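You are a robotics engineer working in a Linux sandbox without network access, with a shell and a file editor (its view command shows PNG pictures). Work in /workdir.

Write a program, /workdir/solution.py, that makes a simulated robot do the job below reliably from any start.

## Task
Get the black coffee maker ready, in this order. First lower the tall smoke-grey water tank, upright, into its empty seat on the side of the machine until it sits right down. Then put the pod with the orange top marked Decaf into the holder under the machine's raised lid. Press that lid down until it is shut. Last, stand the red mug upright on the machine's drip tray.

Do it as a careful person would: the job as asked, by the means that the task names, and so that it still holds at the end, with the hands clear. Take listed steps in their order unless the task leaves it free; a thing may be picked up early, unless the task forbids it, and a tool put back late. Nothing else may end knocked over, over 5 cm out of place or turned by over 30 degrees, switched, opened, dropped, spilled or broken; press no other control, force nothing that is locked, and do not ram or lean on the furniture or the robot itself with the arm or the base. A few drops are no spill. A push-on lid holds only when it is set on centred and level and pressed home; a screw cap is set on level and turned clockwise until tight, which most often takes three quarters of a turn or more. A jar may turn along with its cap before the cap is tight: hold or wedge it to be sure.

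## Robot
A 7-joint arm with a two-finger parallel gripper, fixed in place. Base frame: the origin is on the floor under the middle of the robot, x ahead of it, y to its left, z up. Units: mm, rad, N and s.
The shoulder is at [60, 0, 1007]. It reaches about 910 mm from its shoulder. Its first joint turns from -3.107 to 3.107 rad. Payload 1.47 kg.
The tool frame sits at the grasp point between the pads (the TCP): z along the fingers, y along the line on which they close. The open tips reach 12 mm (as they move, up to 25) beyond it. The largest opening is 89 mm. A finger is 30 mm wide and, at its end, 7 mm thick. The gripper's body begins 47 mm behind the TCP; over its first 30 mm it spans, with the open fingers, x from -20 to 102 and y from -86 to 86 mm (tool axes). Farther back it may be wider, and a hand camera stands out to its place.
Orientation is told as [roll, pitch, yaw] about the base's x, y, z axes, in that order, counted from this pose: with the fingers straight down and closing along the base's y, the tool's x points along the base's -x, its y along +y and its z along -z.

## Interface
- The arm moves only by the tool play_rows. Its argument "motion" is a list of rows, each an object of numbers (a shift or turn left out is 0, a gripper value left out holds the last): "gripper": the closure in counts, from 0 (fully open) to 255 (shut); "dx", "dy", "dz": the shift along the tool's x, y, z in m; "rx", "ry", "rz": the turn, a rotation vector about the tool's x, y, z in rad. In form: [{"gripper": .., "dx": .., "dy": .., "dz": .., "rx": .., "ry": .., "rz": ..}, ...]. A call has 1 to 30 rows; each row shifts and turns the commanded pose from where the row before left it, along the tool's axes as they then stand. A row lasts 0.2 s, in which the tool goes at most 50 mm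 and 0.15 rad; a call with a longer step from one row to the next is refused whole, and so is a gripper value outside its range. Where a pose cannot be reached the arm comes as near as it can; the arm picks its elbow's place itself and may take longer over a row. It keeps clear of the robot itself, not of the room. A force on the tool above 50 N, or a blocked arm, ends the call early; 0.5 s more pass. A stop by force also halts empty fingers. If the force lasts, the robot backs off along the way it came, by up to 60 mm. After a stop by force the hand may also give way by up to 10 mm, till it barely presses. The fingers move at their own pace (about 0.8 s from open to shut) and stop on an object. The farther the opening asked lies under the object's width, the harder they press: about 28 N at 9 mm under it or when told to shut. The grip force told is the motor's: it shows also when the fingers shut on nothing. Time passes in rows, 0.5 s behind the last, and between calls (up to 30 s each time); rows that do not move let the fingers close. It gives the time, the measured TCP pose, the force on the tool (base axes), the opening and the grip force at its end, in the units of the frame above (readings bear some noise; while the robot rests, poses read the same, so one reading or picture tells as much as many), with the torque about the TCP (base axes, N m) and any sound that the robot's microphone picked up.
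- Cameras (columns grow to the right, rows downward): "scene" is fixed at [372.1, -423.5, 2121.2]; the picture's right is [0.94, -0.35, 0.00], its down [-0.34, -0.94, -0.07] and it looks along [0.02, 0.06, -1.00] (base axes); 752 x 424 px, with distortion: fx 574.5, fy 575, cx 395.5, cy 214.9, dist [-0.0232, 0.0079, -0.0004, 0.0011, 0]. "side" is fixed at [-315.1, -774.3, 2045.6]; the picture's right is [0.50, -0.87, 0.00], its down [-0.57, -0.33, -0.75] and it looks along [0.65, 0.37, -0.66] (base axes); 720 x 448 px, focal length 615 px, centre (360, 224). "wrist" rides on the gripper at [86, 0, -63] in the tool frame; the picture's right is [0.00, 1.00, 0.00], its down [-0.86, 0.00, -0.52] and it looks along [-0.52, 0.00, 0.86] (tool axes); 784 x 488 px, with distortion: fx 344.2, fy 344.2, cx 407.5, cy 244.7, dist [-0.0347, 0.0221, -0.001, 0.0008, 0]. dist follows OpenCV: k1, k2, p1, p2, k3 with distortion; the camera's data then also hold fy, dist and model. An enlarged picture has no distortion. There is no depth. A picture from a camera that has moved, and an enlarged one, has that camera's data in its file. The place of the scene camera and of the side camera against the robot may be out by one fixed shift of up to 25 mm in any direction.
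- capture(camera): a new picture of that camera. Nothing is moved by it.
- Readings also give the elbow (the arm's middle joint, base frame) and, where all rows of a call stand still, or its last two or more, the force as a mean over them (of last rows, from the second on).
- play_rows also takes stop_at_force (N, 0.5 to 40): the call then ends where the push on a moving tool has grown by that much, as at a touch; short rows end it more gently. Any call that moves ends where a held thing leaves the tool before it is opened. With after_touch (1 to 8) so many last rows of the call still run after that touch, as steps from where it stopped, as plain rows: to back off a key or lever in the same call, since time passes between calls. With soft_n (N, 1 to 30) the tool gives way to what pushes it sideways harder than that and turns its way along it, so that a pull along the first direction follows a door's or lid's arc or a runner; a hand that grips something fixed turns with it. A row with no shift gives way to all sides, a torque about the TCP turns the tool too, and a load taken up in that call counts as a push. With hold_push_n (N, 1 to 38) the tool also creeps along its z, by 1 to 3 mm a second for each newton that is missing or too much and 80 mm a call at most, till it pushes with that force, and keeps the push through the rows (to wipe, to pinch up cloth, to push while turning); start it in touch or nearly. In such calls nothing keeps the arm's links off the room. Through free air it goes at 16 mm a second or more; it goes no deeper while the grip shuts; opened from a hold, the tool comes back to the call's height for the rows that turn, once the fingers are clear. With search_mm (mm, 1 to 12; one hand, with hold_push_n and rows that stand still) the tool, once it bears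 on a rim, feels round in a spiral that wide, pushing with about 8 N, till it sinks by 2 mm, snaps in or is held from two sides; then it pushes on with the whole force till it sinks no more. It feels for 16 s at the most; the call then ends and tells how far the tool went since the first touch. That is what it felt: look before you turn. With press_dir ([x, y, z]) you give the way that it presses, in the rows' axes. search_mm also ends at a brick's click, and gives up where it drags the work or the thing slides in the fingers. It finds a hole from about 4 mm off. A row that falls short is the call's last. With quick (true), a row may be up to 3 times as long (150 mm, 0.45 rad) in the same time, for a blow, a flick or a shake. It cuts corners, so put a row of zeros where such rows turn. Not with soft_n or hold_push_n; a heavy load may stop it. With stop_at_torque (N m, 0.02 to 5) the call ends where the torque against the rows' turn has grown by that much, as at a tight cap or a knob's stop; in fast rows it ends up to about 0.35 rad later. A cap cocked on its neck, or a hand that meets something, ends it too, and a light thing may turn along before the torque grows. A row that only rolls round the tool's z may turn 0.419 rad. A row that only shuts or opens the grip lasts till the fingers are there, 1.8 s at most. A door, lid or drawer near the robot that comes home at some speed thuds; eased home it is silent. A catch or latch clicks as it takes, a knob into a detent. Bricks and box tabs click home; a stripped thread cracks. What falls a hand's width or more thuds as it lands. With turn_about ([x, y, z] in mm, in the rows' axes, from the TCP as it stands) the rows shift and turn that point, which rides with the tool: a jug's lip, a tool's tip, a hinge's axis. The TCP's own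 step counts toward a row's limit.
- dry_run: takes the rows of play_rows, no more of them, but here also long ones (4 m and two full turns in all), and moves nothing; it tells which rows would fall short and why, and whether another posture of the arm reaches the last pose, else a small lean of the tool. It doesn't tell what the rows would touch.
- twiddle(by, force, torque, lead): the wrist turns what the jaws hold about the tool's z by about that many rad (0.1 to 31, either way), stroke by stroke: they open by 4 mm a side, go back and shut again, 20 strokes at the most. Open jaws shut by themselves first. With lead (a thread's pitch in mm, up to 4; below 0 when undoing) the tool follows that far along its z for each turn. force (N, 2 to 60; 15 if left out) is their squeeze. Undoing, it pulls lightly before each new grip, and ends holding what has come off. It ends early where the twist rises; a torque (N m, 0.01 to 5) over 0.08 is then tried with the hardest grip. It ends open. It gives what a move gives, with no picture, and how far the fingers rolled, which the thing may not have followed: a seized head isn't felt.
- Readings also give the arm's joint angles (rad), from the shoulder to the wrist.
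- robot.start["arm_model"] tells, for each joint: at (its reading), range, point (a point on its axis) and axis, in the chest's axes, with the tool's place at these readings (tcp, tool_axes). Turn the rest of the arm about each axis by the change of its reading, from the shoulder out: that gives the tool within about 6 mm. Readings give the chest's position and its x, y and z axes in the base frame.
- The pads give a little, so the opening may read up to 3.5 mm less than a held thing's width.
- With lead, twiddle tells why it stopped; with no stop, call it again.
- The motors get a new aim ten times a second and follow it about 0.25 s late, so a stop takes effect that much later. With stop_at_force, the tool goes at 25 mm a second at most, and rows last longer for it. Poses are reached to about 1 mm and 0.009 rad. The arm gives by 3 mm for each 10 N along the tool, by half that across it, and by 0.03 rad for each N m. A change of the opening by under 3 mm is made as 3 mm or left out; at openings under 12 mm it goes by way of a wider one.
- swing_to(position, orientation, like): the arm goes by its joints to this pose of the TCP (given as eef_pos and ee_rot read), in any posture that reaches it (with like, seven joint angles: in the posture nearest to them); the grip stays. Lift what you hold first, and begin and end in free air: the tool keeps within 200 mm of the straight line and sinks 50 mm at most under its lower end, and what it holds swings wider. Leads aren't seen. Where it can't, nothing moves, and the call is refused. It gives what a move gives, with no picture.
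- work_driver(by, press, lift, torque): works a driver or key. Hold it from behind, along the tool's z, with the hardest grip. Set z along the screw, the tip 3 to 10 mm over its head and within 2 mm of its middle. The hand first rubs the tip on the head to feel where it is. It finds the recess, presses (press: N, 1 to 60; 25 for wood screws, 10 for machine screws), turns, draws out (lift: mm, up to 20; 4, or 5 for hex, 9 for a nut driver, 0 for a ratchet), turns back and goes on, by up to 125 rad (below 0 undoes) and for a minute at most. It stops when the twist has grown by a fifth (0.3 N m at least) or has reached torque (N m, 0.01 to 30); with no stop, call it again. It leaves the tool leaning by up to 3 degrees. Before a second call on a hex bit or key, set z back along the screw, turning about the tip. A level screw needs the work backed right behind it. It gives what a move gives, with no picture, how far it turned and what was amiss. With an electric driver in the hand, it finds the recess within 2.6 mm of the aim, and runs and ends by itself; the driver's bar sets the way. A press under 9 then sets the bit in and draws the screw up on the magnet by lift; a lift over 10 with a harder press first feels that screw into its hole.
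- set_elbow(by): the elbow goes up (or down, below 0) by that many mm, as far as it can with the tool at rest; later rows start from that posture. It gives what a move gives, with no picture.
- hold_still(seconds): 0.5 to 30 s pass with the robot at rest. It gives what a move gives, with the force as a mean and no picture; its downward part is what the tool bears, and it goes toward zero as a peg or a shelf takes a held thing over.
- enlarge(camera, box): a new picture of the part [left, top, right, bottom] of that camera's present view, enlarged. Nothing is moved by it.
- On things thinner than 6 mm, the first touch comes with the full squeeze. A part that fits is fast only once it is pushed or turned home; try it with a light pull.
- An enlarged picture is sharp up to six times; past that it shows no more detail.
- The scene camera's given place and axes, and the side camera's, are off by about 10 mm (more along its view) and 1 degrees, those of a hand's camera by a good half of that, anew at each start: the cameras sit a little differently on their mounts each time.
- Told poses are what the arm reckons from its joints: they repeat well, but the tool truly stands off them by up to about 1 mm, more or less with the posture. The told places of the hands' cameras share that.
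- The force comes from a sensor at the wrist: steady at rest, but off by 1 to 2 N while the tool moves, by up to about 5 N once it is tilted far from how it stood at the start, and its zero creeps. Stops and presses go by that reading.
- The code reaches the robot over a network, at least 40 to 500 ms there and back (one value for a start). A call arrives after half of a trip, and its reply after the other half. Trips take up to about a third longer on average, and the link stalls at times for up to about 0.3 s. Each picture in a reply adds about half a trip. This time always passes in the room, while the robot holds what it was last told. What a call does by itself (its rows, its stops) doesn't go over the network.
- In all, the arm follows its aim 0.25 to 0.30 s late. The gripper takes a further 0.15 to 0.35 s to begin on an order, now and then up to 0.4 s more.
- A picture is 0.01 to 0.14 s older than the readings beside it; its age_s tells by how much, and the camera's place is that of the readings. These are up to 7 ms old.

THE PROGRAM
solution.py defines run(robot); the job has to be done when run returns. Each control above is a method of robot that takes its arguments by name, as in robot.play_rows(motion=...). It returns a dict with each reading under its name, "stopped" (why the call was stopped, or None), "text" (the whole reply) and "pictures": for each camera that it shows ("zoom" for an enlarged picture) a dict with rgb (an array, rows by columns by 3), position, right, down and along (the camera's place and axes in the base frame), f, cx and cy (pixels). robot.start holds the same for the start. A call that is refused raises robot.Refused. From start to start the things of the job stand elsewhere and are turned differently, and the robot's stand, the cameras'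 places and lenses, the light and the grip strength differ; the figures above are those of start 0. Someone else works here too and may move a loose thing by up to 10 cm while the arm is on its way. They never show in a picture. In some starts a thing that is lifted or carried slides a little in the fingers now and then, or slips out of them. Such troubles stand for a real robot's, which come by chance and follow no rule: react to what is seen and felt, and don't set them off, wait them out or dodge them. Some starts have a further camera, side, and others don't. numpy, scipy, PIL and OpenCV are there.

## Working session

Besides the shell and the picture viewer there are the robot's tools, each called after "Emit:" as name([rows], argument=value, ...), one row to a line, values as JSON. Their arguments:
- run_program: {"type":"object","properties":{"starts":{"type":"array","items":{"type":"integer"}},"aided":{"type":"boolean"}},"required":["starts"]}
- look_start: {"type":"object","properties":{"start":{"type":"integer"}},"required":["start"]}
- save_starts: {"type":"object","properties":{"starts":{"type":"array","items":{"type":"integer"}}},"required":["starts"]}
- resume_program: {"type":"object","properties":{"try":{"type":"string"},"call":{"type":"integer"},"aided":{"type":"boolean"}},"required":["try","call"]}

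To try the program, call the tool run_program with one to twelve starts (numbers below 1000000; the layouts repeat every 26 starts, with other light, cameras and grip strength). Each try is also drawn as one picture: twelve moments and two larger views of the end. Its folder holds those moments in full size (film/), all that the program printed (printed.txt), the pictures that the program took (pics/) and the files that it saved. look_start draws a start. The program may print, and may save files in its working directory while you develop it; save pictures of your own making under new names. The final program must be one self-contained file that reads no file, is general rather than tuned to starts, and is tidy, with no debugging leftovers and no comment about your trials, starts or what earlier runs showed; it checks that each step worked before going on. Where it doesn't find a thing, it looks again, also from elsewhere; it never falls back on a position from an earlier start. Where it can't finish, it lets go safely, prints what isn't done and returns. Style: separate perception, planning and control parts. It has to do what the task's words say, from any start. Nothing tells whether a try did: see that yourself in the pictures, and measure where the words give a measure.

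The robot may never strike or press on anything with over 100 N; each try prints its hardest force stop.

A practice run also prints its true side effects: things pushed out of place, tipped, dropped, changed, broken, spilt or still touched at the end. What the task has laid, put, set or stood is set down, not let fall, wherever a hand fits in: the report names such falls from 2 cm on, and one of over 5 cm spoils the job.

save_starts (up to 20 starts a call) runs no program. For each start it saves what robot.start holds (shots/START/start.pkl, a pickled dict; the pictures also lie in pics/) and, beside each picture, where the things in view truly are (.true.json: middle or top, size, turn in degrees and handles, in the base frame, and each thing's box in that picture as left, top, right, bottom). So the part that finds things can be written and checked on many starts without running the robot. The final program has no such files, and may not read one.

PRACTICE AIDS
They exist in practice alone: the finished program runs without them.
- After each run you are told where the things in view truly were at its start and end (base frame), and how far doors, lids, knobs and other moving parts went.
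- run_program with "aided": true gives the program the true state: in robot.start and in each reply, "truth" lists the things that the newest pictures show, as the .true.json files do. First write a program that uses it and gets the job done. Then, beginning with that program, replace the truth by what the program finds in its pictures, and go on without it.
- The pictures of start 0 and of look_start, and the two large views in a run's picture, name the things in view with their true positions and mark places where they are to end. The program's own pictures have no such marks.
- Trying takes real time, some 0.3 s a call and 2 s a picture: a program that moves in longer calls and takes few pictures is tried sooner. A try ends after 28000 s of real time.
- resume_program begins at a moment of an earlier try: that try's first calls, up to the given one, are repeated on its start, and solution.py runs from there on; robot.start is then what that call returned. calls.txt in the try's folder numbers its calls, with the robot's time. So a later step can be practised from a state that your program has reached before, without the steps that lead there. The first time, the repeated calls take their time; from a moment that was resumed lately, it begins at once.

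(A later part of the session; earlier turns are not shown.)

```bash
cd /workdir && ls && wc -l src/*.py && cat src/a_head.py src/b_shapes.py
```

```text
ba.py
ba8.pkl
build.py
cam.py
dbg.py
e1.py
e2.py
e3.py
e_goto.py
ed.py
fake.py
fall.sh
kin.py
lib0.py
mont.py
mv.py
ortho.py
pics
runs
sfm.pkl
sfm.py
shots
sol_dev.py
solution.py
src
start0
stub.py
summ.py
sw.py
t1.py
t2.py
t3.py
t4.py
t5.py
t6.py
tr.py
v
  169 src/a_head.py
  143 src/b_shapes.py
  624 src/d_plan.py
   98 src/e_control.py
  293 src/f_job.py
 1327 total
"""Gets the pod coffee maker ready: tank into its seat, pod into the holder, lid shut, mug on the tray.

Lengths are in mm and angles in degrees, except for joint angles. Poses are 4 x 4 matrices. All is
reckoned in the machine's frame: the origin is on the floor under the pod holder, x runs to the right
as one faces the machine, y to its back and z up. The frame is found anew in the pictures of each run.

Parts: geometry, shapes, perception, planning, control, and the job itself.
"""
import itertools
from collections import Counter
from dataclasses import dataclass, field, replace

import cv2
import numpy as np
from scipy.spatial.transform import Rotation


class Failed(Exception):
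    """A step could not be done."""


# ======================================================================================================
# Geometry
# ======================================================================================================

def shift(x=0.0, y=0.0, z=0.0):
    pose = np.eye(4)
    pose[:3, 3] = x, y, z
    return pose


def turn(axis, degrees):
    c, s = np.cos(np.radians(degrees)), np.sin(np.radians(degrees))
    i, j = {"x": (1, 2), "y": (2, 0), "z": (0, 1)}[axis]
    pose = np.eye(4)
    pose[i, i], pose[i, j], pose[j, i], pose[j, j] = c, -s, s, c
    return pose


def stand(x, y, z, yaw=0.0):
    """The pose of an upright thing."""
    return shift(x, y, z) @ turn("z", yaw)


def aim(heading, dip, roll=0.0):
    """The tool pointing along a heading, dipped under the level; at roll 0 its camera is on top."""
    return turn("z", heading) @ turn("y", dip + 90) @ turn("z", 180 + roll)


def twist(vector):
    """The pose for a turn (rotation vector, rad) followed by a shift."""
    pose = shift(*vector[3:])
    pose[:3, :3] = cv2.Rodrigues(np.array(vector[:3], float))[0]
    return pose


def inverse(pose):
    return np.linalg.inv(pose)


def apply(pose, points):
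    return np.asarray(points, float) @ pose[:3, :3].T + pose[:3, 3]


def unit(vectors):
    return vectors / np.maximum(np.linalg.norm(vectors, axis=-1, keepdims=True), 1e-9)


def wrap(degrees, period=360.0):
    return (degrees + period / 2) % period - period / 2


def heading_of(vector):
    return float(np.degrees(np.arctan2(vector[1], vector[0])))


def yaw_of(pose):
    return heading_of(pose[:, 0])


def dip_of(vector):
    return float(np.degrees(np.arctan2(-vector[2], np.hypot(vector[0], vector[1]))))


def tilt_of(pose):
    return float(np.degrees(np.arccos(np.clip(pose[2, 2], -1, 1))))


def gap(a, b):
    """The distance and the angle between two poses."""
    cosine = (np.trace(a[:3, :3].T @ b[:3, :3]) - 1) / 2
    return np.linalg.norm(b[:3, 3] - a[:3, 3]), np.degrees(np.arccos(np.clip(cosine, -1, 1)))


def interpolate(waypoints, step=20.0, angle=6.0):
    """Poses along straight lines through the waypoints, the first and the last included."""
    poses = [np.array(waypoints[:1])]
    for a, b in zip(waypoints, waypoints[1:]):
        distance, degrees = gap(a, b)
        count = int(np.ceil(max(distance / step, degrees / angle, 1e-6)))
        shares = np.arange(1, count + 1)[:, None] / count
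        rotation = Rotation.from_matrix(a[:3, :3].T @ b[:3, :3]).as_rotvec()
        part = np.tile(np.eye(4), (count, 1, 1))
        part[:, :3, :3] = a[:3, :3] @ Rotation.from_rotvec(shares * rotation).as_matrix()
        part[:, :3, 3] = a[:3, 3] + shares * (b[:3, 3] - a[:3, 3])
        poses.append(part)
    return np.concatenate(poses)


def grid(*axes):
    return np.array(list(itertools.product(*axes)), float)


def ring(radius, z, count):
    angles = np.arange(count) * 2 * np.pi / count
    return np.c_[radius * np.cos(angles), radius * np.sin(angles), np.full(count, float(z))]


def outline(half, radius, step, z=0.0):
    """Points round a level rectangle with rounded corners, and the outward normals there."""
    core = np.subtract(half, radius)
    count = int(radius * np.pi / 2 / step) + 1
    corner = [(*core, (i + 0.5) / count * np.pi / 2) for i in range(count)]
    side = [(core[0], y, 0) for y in np.arange(step / 2, core[1], step)]
    end = [(x, core[1], np.pi / 2) for x in np.arange(step / 2, core[0], step)]
    x, y, angle = np.transpose(side + corner + end)
    normals = np.c_[np.cos(angle), np.sin(angle), 0 * x]
    points = np.c_[x, y, 0 * x + z] + radius * normals
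    mirrors = grid((1, -1), (1, -1), (1,))[:, None]
    return (points * mirrors).reshape(-1, 3), (normals * mirrors).reshape(-1, 3)


@dataclass(frozen=True)
class Solid:
    """A box whose upright edges are rounded; fully rounded it is a cylinder."""
    name: str
    pose: np.ndarray
    half: np.ndarray
    radius: float = 0.0

    def moved(self, pose):
        return replace(self, pose=pose @ self.pose)

    def grown(self, margin):
        return replace(self, half=self.half + margin, radius=self.radius + margin)

    def distance(self, points):
        local = np.abs((points - self.pose[:3, 3]) @ self.pose[:3, :3]) - self.half
        x, y, z = local[..., 0] + self.radius, local[..., 1] + self.radius, local[..., 2]
        plan = np.hypot(np.maximum(x, 0), np.maximum(y, 0)) + np.minimum(np.maximum(x, y), 0) - self.radius
        return np.hypot(np.maximum(plan, 0), np.maximum(z, 0)) + np.minimum(np.maximum(plan, z), 0)

    def hides(self, eye, points, inset=0.0):
        """Tells for each point whether the box, shrunk by the inset, lies between it and the eye."""
        local = inverse(self.pose)
        start = apply(local, eye)
        way = apply(local, points) - start
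        way[np.abs(way) < 1e-9] = 1e-9
        half = np.maximum(self.half - inset, 0.01)
        a, b = (-half - start) / way, (half - start) / way
        enter, leave = np.minimum(a, b).max(-1), np.maximum(a, b).min(-1)
        return (enter < leave) & (enter < 1) & (leave > 0)


def box(name, x, y, z, radius=0.0):
    bounds = np.array([x, y, z], float)
    return Solid(name, shift(*bounds.mean(1)), (bounds[:, 1] - bounds[:, 0]) / 2, radius)


# ======================================================================================================
# Shapes: the machine and what stands round it, the things of the job, and the robot
# ======================================================================================================

COUNTER_Z = 915.0
COUNTER_X, COUNTER_Y = (-160.0, 765.0), (-193.0, 470.0)
TRAY_Z = 935.0
SEAT = stand(-118, 157, 935)
SEAT_LIP_Z = 952.0
HOLDER_FLOOR_Z, HOLDER_TOP_Z = 1130.0, 1155.5
LID_HINGE = shift(0, 51, 1193)
LID_TOP, LID_WIDEST = 13.0, 75.0

MACHINE = [
    box("tray", (-73, 73), (-62, 66), (COUNTER_Z, TRAY_Z)),
    box("seat", (-159, 75), (66, 245), (COUNTER_Z, 935)),
    box("seat", (-159, -155), (67, 245), (935, SEAT_LIP_Z)),
    box("seat", (-159, -78), (67, 71), (935, SEAT_LIP_Z)),
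    box("body", (-75, 75), (66, 242), (935, 1210)),
    box("buttons", (-55, 55), (125, 215), (1210, 1216)),
    box("head", (-74, 74), (-54, 66), (1094, HOLDER_TOP_Z)),
]
LID = [
    box("lid", (-75, 75), (-108, 6), (-12, LID_TOP)),
    box("lid", (-79, -71), (-111, 2), (-35, -10)),
    box("lid", (71, 79), (-111, 2), (-35, -10)),
    box("lid", (-79, 79), (-111, -103), (-35, -10)),
    box("lid", (-46, 46), (-129, -108), (-9, 4)),
]
KITCHEN = [
    box("counter", COUNTER_X, COUNTER_Y, (0, COUNTER_Z)),
    box("stove", (765, 1500), (-270, 470), (0, 940)),
    box("desk", (-1500, -160), (30, 470), (0, 800)),
    box("candle", (-700, -470), (30, 200), (800, 950)),
    box("bottles", (-1500, -270), (160, 470), (800, 1130)),
    box("cabinet", (-220, 1500), (172, 470), (1322, 2300)),
    box("cabinet", (-1500, -215), (172, 470), (1198, 2300)),
    box("knob", (165, 225), (135, 175), (1420, 1480)),
    box("radio", (30, 415), (210, 470), (1235, 1322)),
    box("carton", (165, 300), (78, 245), (COUNTER_Z, 1100)),
    box("carton", (112, 180), (78, 245), (1080, 1160)),
    box("clip", (375, 445), (20, 130), (COUNTER_Z, 940)),
    box("dish", (505, 610), (10, 200), (COUNTER_Z, 1010)),
    box("crockery", (75, 765), (200, 470), (COUNTER_Z, 1160)),
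]
ROBOT_STAND = [
    box("column", (-3, 123), (-63, 63), (740, 1060), 63),
    box("platform", (-165, 170), (-135, 220), (0, 745)),
    box("mast", (-142, -68), (133, 207), (740, 1500), 37),
    box("mast", (-190, 70), (70, 290), (1480, 1620)),
]


def lid_pose(angle):
    return LID_HINGE @ turn("x", -angle)


def lid_solids(angle):
    return [part.moved(lid_pose(angle)) for part in LID]


@dataclass(frozen=True)
class Thing:
    """A loose thing. Its origin is the middle of its foot; skin holds points on its outside, and home is
    where it is to end, give or take the leeway."""
    name: str
    height: float
    solids: list
    skin: np.ndarray
    home: np.ndarray
    leeway: tuple

    def is_home(self, pose):
        return bool((np.abs(pose[:3, 3] - self.home[:3, 3]) < self.leeway).all() and tilt_of(pose) < 15)

    def at(self, pose):
        return [part.moved(pose) for part in self.solids]


TANK_HALF, TANK_CORNER, TANK_HEIGHT, TANK_WALL = np.array([34.0, 81.5]), 22.0, 250.0, 3.0
POD_TOP, POD_FOOT, POD_HEIGHT = 22.5, 17.0, 43.0
MUG_RADIUS, MUG_HEIGHT, MUG_WALL = 41.0, 96.0, 4.0
HANDLE_REACH, HANDLE_Z, HANDLE_RADIUS = 77.0, (14.0, 82.0), 5.5

TANK = Thing("tank", TANK_HEIGHT, [box("tank", (-34, 34), (-81.5, 81.5), (0, TANK_HEIGHT), TANK_CORNER)],
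             np.concatenate([outline(TANK_HALF, TANK_CORNER, 12, z)[0] for z in np.linspace(0, TANK_HEIGHT, 9)]),
             SEAT, (9, 12, 6))
POD = Thing("pod", POD_HEIGHT, [box("pod", (-POD_TOP, POD_TOP), (-POD_TOP, POD_TOP), (0, POD_HEIGHT), POD_TOP)],
            np.r_[ring(POD_FOOT, 0, 8), ring(POD_TOP, POD_HEIGHT, 12)],
            stand(0, 0, HOLDER_FLOOR_Z), (11, 11, 8))
MUG = Thing("mug", MUG_HEIGHT,
            [box("mug", (-MUG_RADIUS, MUG_RADIUS), (-MUG_RADIUS, MUG_RADIUS), (0, MUG_HEIGHT), MUG_RADIUS),
             box("handle", (MUG_RADIUS, HANDLE_REACH), (-HANDLE_RADIUS, HANDLE_RADIUS), HANDLE_Z)],
            np.r_[ring(MUG_RADIUS, 0, 16), ring(MUG_RADIUS, MUG_HEIGHT, 16),
                  grid((60, HANDLE_REACH), (-HANDLE_RADIUS, HANDLE_RADIUS), HANDLE_Z)],
            stand(0, 0, TRAY_Z), (17, 17, 8))

FULL_OPENING = 89.0
PAD_HALF_WIDTH = 16.0
CAMERA_MOUNT = shift(86, 0, -63) @ turn("y", -31.2)


def link_angle(opening):
    return np.arccos((opening / 2 - 9) / 55)


def tip_reach(opening):
    """How far the fingertips stand out beyond the tool's origin."""
    return 12 + 55 * (np.sin(link_angle(opening)) - np.sin(link_angle(FULL_OPENING)))


def balls(points, radius):
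    return np.c_[points, np.full(len(points), float(radius))]


def finger_balls(opening):
    """The two fingers as balls (x, y, z, radius) in the tool's frame."""
    y, tip = opening / 2, tip_reach(opening)
    finger = balls(np.r_[grid((-PAD_HALF_WIDTH, 0, PAD_HALF_WIDTH), (y, y + 7), (tip, tip - 13, tip - 26, tip - 40)),
                         grid((-9, 9), (y + 13,), (tip - 8, tip - 30))], 0)
    return np.r_[finger, finger * (1, -1, 1, 1)]


def palm_balls(opening):
    """The rest of the hand: finger links, body, plug and camera."""
    y, tip = opening / 2, tip_reach(opening)
    knuckle = link_angle(opening) - np.radians(26)
    links = balls(np.r_[grid((-8, 8), (y + 11,), (tip - 46,)),
                        [(0, y + 26, tip - 61), (0, 35 + 46 * np.cos(knuckle), -91 + 46 * np.sin(knuckle))]], 9)
    rim = np.array([(1, 0), (1, 0.45), (0.85, 0.85), (0, 1), (-0.85, 0.85), (-1, 0.45), (-1, 0)])
    body = np.concatenate([np.c_[rim * (x, wide), np.full(len(rim), z)] for x, wide, z in
                           [(21, 46, -47), (25, 53, -65), (29, 53, -90), (33, 52, -115), (38, 48, -145)]])
    plug = grid((-57,), (16,), (-82, -102, -122))
    camera = np.array([(x, 13, z) for x, z in [(96, -66), (104, -77), (111, -88), (89, -101), (76, -80), (86, -73)]])
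    half = np.r_[links, balls(np.r_[body, plug, camera], 0)]
    middle = balls([(0, 0, -47), (45, 0, -117), (60, 0, -107), (75, 0, -98)], 0) + (0, 0, 0, 1) * np.c_[[0, 7, 7, 7]]
    return np.r_[half, half[half[:, 1] > 0] * (1, -1, 1, 1), middle]


def hand_balls(opening):
    return np.r_[finger_balls(opening), palm_balls(opening)]
```

```bash
cd /workdir && cat src/f_job.py src/e_control.py
```

```text
# ======================================================================================================
# The job
# ======================================================================================================

class Mishap(Exception):
    """Something went otherwise than planned; the step is to be taken up again after a new look."""


class Job:
    """Takes the steps in their order, and checks each before it goes on."""

    TRIES = 7

    def __init__(self, robot):
        self.robot = robot
        self.hand = Control(robot)
        self.world = World()
        self.sight = Sight(robot, self.hand, self.world)
        self.planner = None
        self.load = None

    def run(self):
        steps = [("the tank is not in its seat", lambda: self.bring(TANK)),
                 ("the pod is not in the holder", lambda: self.bring(POD)),
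                 ("the lid is not shut", self.shut_lid),
                 ("the mug is not on the drip tray", lambda: self.bring(MUG))]
        try:
            self.survey()
            while steps:
                steps[0][1]()
                steps.pop(0)
            print("The coffee maker is ready.")
        except (Failed, Mishap, self.robot.Refused) as reason:
            print(f"Stopped: {reason}. Not done: " + "; ".join(text for text, _ in steps) + ".")
        self.stand_clear()

    # Getting about and looking

    def rebase(self, base):
        self.hand.base = base
        self.planner = Planner(Arm(self.robot.start, base), self.world)

    def draw_back(self):
        """A straight move of the empty hand out into open space."""
        joints = self.hand.joints
        away = self.planner.open_space(joints, self.hand.width, False)
        if away is not joints:
            self.hand.line(self.hand.tool @ inverse(self.planner.arm.tool(joints)[0]) @ self.planner.arm.tool(away)[0])

    def go(self, joints, opening, path):
        """Brings the empty hand, opened this far, to the beginning of a path, in this posture or one as good."""
        hand, planner = self.hand, self.planner
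        allowed = planner.strain_along(joints, path) + 1.5

        def arrives(now):
            end = planner.glide(now, path[:1], max(opening, hand.width))
            return end is not None and planner.strain_along(end, path) <= allowed

        for _ in range(7):
            if not arrives(hand.joints):
                self.draw_back()
                hand.grip(opening)
                self.travel(planner.open_space(joints, opening, True), arrives)
                allowed += 2
            if arrives(hand.joints):
                hand.grip(opening)
                if hand.line(path[0]):
                    return
        raise Mishap("The arm found no way to where it was to go")

    def travel(self, joints, good):
        """Goes through open space to a posture: led by the tool where that ends in a good one, else in swings."""
        hand, planner = self.hand, self.planner
        way = planner.way(hand.joints, joints, hand.width)
        if way is None:
            return
        way = [hand.joints] + way
        tools = planner.trace(way)
        end = planner.glide(hand.joints, tools, hand.width)
        if end is not None and good(end):
            hand.play(tools)
            return
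        for hop in [hop for a, b in zip(way, way[1:]) for hop in planner.hops(a, b)]:
            tool = planner.arm.tool(hop)[0]
            if not hand.swing(hop, tool) and planner.glide(hand.joints, [tool], hand.width) is not None:
                hand.line(tool)
            if np.abs(hand.joints - hop).max() > 0.35:
                planner.arm.missed.append(hop)
                return

    def look_at(self, target, heading, dip, distance, shun=()):
        """A picture of the target from about this side, or None if the hand can't get there."""
        joints = self.planner.view(target, heading, dip, distance, self.hand.joints, shun)
        if joints is None:
            return None
        try:
            self.go(joints, FULL_OPENING, self.planner.arm.tool(joints))
        except Mishap:
            return None
        return self.sight.wrist()

    def survey(self):
        """Finds the machine, first from the ceiling and then closely from several sides, and the loose things."""
        self.rebase(self.sight.machine_roughly())
        self.sight.update_from_above((TANK, POD, MUG))
        self.world.doubt, self.world.unseen = 55, TANK_HEIGHT
        eyes = []
        for heading, dip, distance in [(90, 45, 470), (120, 40, 370), (55, 50, 370), (90, 25, 380), (80, 60, 400)]:
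            view = self.look_at((0, -20, 1120), heading, dip, distance, eyes)
            if view is None:
                continue
            eyes.append(view.eye)
            base = self.sight.machine_closely(view)
            if base is not None:
                self.rebase(base)
                self.world.doubt = 5
                self.world.unseen = 0 if len(self.world.poses) == 3 else TANK_HEIGHT
            if len(eyes) >= 4 and base is not None:
                break
        self.world.doubt = self.world.unseen = 0

    def search(self, thing):
        """Looks for a thing whose place isn't known: from the ceiling, then along the counter with the hand."""
        self.sight.update_from_above((thing,))
        self.world.unseen = thing.height
        for x, heading, dip in [(0, 90, 45), (250, 70, 45), (-110, 75, 45), (420, 45, 40), (120, 110, 30)]:
            if thing.name in self.world.poses:
                break
            view = self.look_at((x, -80, COUNTER_Z + thing.height / 2), heading, dip, 300 + thing.height / 2)
            if view is not None and (pose := self.sight.find(thing, view)) is not None:
                self.world.poses[thing.name] = pose
            else:
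                self.sight.update_from_above((thing,))
        self.world.unseen = 0
        if thing.name not in self.world.poses:
            raise Failed(f"the {thing.name} is nowhere to be seen")

    # Moving things

    def bring(self, thing):
        """Brings a thing to its place, by way of a handier spot if need be."""
        for _ in range(self.TRIES):
            try:
                self.sight.update_from_above([other for other in (TANK, POD, MUG) if other.name in self.world.loose])
                if thing.name not in self.world.poses:
                    self.search(thing)
                if thing.is_home(self.world.poses[thing.name]):
                    break
                plan = self.planner.transfer(thing, self.hand.joints)
                if plan is None:
                    raise Failed(f"the {thing.name} can't be taken where it is")
                self.take(plan)
                self.carry(plan)
                self.set_down(plan)
                if plan.final and thing.is_home(self.world.poses[thing.name]):
                    break
            except Mishap as mishap:
                print(f"{mishap}; taking the {thing.name} up again.")
                self.let_go()
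        else:
            raise Failed(f"the {thing.name} didn't get to its place in {self.TRIES} tries")
        self.world.loose.remove(thing.name)

    def take(self, plan):
        """Closes in on the thing, with a new look at each stop, and grips it."""
        hand, thing, grasp = self.hand, plan.thing, plan.grasp
        self.go(plan.joints, grasp.opening, plan.path())
        stops = len(grasp.way_out)
        for stop in range(1, stops + 1):
            self.check_place(plan, 25 if stop == 1 else 10)
            goal = grasp.approach(plan.route[0])[stop]
            if not (hand.line(goal, 40, stop_at_force=6) if stop == stops else hand.line(goal, 90)):
                hand.line(grasp.approach(plan.route[0])[stop - 1], 60)
                raise Mishap("The hand touched something")
            if stop >= stops - 1:
                hand.settle(goal)
        self.check_place(plan, 10)
        self.empty_force = hand.rest()
        hand.grip(0)
        self.load = plan
        if not grasp.fits(hand.width):
            raise Mishap(f"The fingers shut to {hand.width:.0f} mm")

    def check_place(self, plan, leeway):
        """Looks at the thing again, and fits the plan to where it is if that is near enough."""
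        thing, view = plan.thing, self.sight.wrist()
        pose = self.sight.measure(thing, plan.route[0], view)
        if pose is None:
            pose = self.sight.find(thing, view)
        if pose is None:
            del self.world.poses[thing.name]
            raise Mishap(f"The {thing.name} is not where it was")
        self.world.poses[thing.name] = pose
        distance, degrees = gap(plan.route[0], pose)
        if distance > leeway or degrees > leeway / 1.5:
            raise Mishap(f"The {thing.name} is {distance:.0f} mm and {degrees:.0f} degrees off")
        plan.route[:2] = pose, raised(pose, plan.route[1][2, 3])

    def check_hold(self, plan):
        """Makes sure that the thing is still held, and measures how it sits in the fingers."""
        if not plan.grasp.fits(self.hand.width):
            raise Mishap(f"The {plan.thing.name} slipped out")
        pose = self.sight.in_hand(plan.thing, self.hand.tool @ inverse(plan.grasp.tool))
        if pose is not None:
            plan.grasp = replace(plan.grasp, tool=inverse(pose) @ self.hand.tool)

    def carry(self, plan):
        hand = self.hand
        plan.grasp = replace(plan.grasp, tool=inverse(plan.route[0]) @ hand.tool)
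        for before, pose in zip(plan.route, plan.route[1:-1]):
            if sum(gap(before, pose)) < 1:
                continue
            if not hand.line(pose @ plan.grasp.tool, 90):
                raise Mishap(f"The move was cut short ({hand.stopped})")
            self.check_hold(plan)
            hand.settle(pose @ plan.grasp.tool, 2.0)
        hand.settle(plan.route[-2] @ plan.grasp.tool)

    def set_down(self, plan):
        """Lowers the thing until it is borne at the right height, lets go, draws back and looks."""
        hand, thing, goal = self.hand, plan.thing, plan.route[-1]
        for x, y in [(0, 0), (0, 0), (3, 4), (-3, 4), (3, -4), (-3, -4)]:
            aside = shift(x, y)
            hand.line(aside @ plan.route[-2] @ plan.grasp.tool, 40)
            hand.line(shift(z=-8) @ aside @ goal @ plan.grasp.tool, 20, stop_at_force=3 + 2 * bool(x))
            self.check_hold(plan)
            if (hand.tool @ inverse(plan.grasp.tool))[2, 3] - goal[2, 3] < 5:
                break
        else:
            raise Mishap(f"The {thing.name} doesn't go down")
        grasp = plan.grasp
        pose = hand.tool @ inverse(grasp.tool)
        hand.grip(grasp.opening)
        self.load = None
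        for tool in grasp.approach(pose)[-2::-1]:
            hand.line(tool, 70)
        pose = self.sight.measure(thing, pose, self.sight.wrist(), anywhere=True)
        if pose is None:
            del self.world.poses[thing.name]
            raise Mishap(f"The {thing.name} is not where it was let go")
        self.world.poses[thing.name] = pose

    def let_go(self):
        """Sets down what is still held, wherever that is, and draws the hand back."""
        hand, plan = self.hand, self.load
        if plan is None:
            return
        pose = hand.tool @ inverse(plan.grasp.tool)
        if plan.grasp.fits(hand.width):
            hand.line(raised(pose, COUNTER_Z - 5) @ plan.grasp.tool, 25, stop_at_force=4)
            pose = hand.tool @ inverse(plan.grasp.tool)
        hand.grip(plan.grasp.opening)
        self.load = None
        for tool in plan.grasp.approach(pose)[-2::-1]:
            hand.line(tool, 60, stop_at_force=12)
        self.world.poses.pop(plan.thing.name, None)

    # The lid

    def shut_lid(self):
        """Leads the lid down with the shut fingers and presses it until its catch takes."""
        hand = self.hand
        for reach in (98, 118, 98):
            joints, down, out = self.planner.lid_stroke(reach, hand.joints)
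            if joints is None:
                continue
            self.go(joints, 0, interpolate(down + out))
            hand.line(down[1], 80)
            hand.play(interpolate(down[1:], 6), stop_at_force=20)
            idle, clicked = hand.force[2], hand.clicked
            while not clicked and hand.force[2] < 42 and hand.tool[2, 3] > down[-1][2, 3] - 14:
                hand.line(shift(z=-3) @ hand.tool, 15)
                clicked = hand.clicked
            self.sight.note('press', f'{hand.force[2]-idle:.1f} {clicked} {hand.tool[2,3]-down[-1][2,3]:.1f}')
            for tool in out:
                hand.line(tool, 70)
            self.world.lid = self.sight.lid_angle(self.sight.wrist())
            if clicked and self.world.lid < 5:
                self.world.lid = 0.0
                return
        raise Failed("the lid's catch didn't take")

    def stand_clear(self):
        try:
            if self.planner is not None:
                self.let_go()
                self.draw_back()
        except self.robot.Refused:
            print("The hand could not be drawn back.")


def run(robot):
    Job(robot).run()
# ======================================================================================================
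# Control
# ======================================================================================================

FINGERS_DOWN = np.diag([-1.0, 1.0, -1.0])


class Control:
    """Moves the hand in the machine's frame and keeps the newest readings."""

    ROW_KEYS = ("dx", "dy", "dz", "rx", "ry", "rz")

    def __init__(self, robot):
        self.robot = robot
        self.base = np.eye(4)
        self.reading = robot.start

    @property
    def tool(self):
        pose = shift(*self.reading["eef_pos"])
        pose[:3, :3] = Rotation.from_euler("xyz", self.reading["ee_rot"]).as_matrix() @ FINGERS_DOWN
        return self.base @ pose

    @property
    def joints(self):
        return np.array(self.reading["joint angles"])

    @property
    def force(self):
        return self.base[:3, :3] @ self.reading["force"]

    @property
    def width(self):
        return self.reading["gripper_width"]

    @property
    def stopped(self):
        return self.reading["stopped"]

    @property
    def clicked(self):
        return "click" in str(self.reading.get("heard", ""))

    def rows(self, poses):
        rows = []
        for a, b in zip(poses, poses[1:]):
            step = inverse(a) @ b
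            values = np.r_[step[:3, 3] / 1000, Rotation.from_matrix(step[:3, :3]).as_rotvec()]
            rows.append(dict(zip(self.ROW_KEYS, values.tolist())))
        return rows

    def play(self, poses, **options):
        """Leads the tool through poses, one a row. False if the robot stopped on the way."""
        rows = self.rows([self.tool, *poses])
        for first in range(0, len(rows), 30):
            self.reading = self.robot.play_rows(motion=rows[first:first + 30], **options)
            if self.stopped:
                return False
        return True

    def line(self, goal, speed=120.0, **options):
        """A straight move that starts and ends gently."""
        distance, degrees = gap(self.tool, goal)
        count = int(np.ceil(1.3 * max(distance / (0.2 * speed), degrees / min(6.0, 0.05 * speed), 0.5)))
        pace = np.minimum(np.minimum(np.arange(1, count + 1), np.arange(count, 0, -1)), 1 + count / 6)
        fine = interpolate([self.tool, goal], max(distance, 0.01) / 400, max(degrees, 0.01) / 400)
        return self.play(fine[np.round(np.cumsum(pace) / pace.sum() * (len(fine) - 1)).astype(int)], **options)

    def settle(self, goal, leeway=0.6):
        """Takes out what is left between the tool and its goal."""
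        for _ in range(2):
            distance, degrees = gap(self.tool, goal)
            if distance < leeway and degrees < leeway / 3:
                break
            self.line(goal, 60)

    def grip(self, opening):
        counts = float(np.clip(255 * (1 - opening / FULL_OPENING), 0, 255))
        self.reading = self.robot.play_rows(motion=[{"gripper": round(counts)}])
        return self.width

    def rest(self):
        """The force on the resting tool."""
        self.reading = self.robot.hold_still(seconds=0.5)
        return self.force

    def swing(self, joints, tool):
        """Goes by the joints to a posture in which the tool has this pose. False if that is refused."""
        pose = inverse(self.base) @ tool
        try:
            self.reading = self.robot.swing_to(
                position=pose[:3, 3].tolist(), like=joints.tolist(),
                orientation=Rotation.from_matrix(pose[:3, :3] @ FINGERS_DOWN).as_euler("xyz").tolist())
        except self.robot.Refused:
            return False
        return True
```

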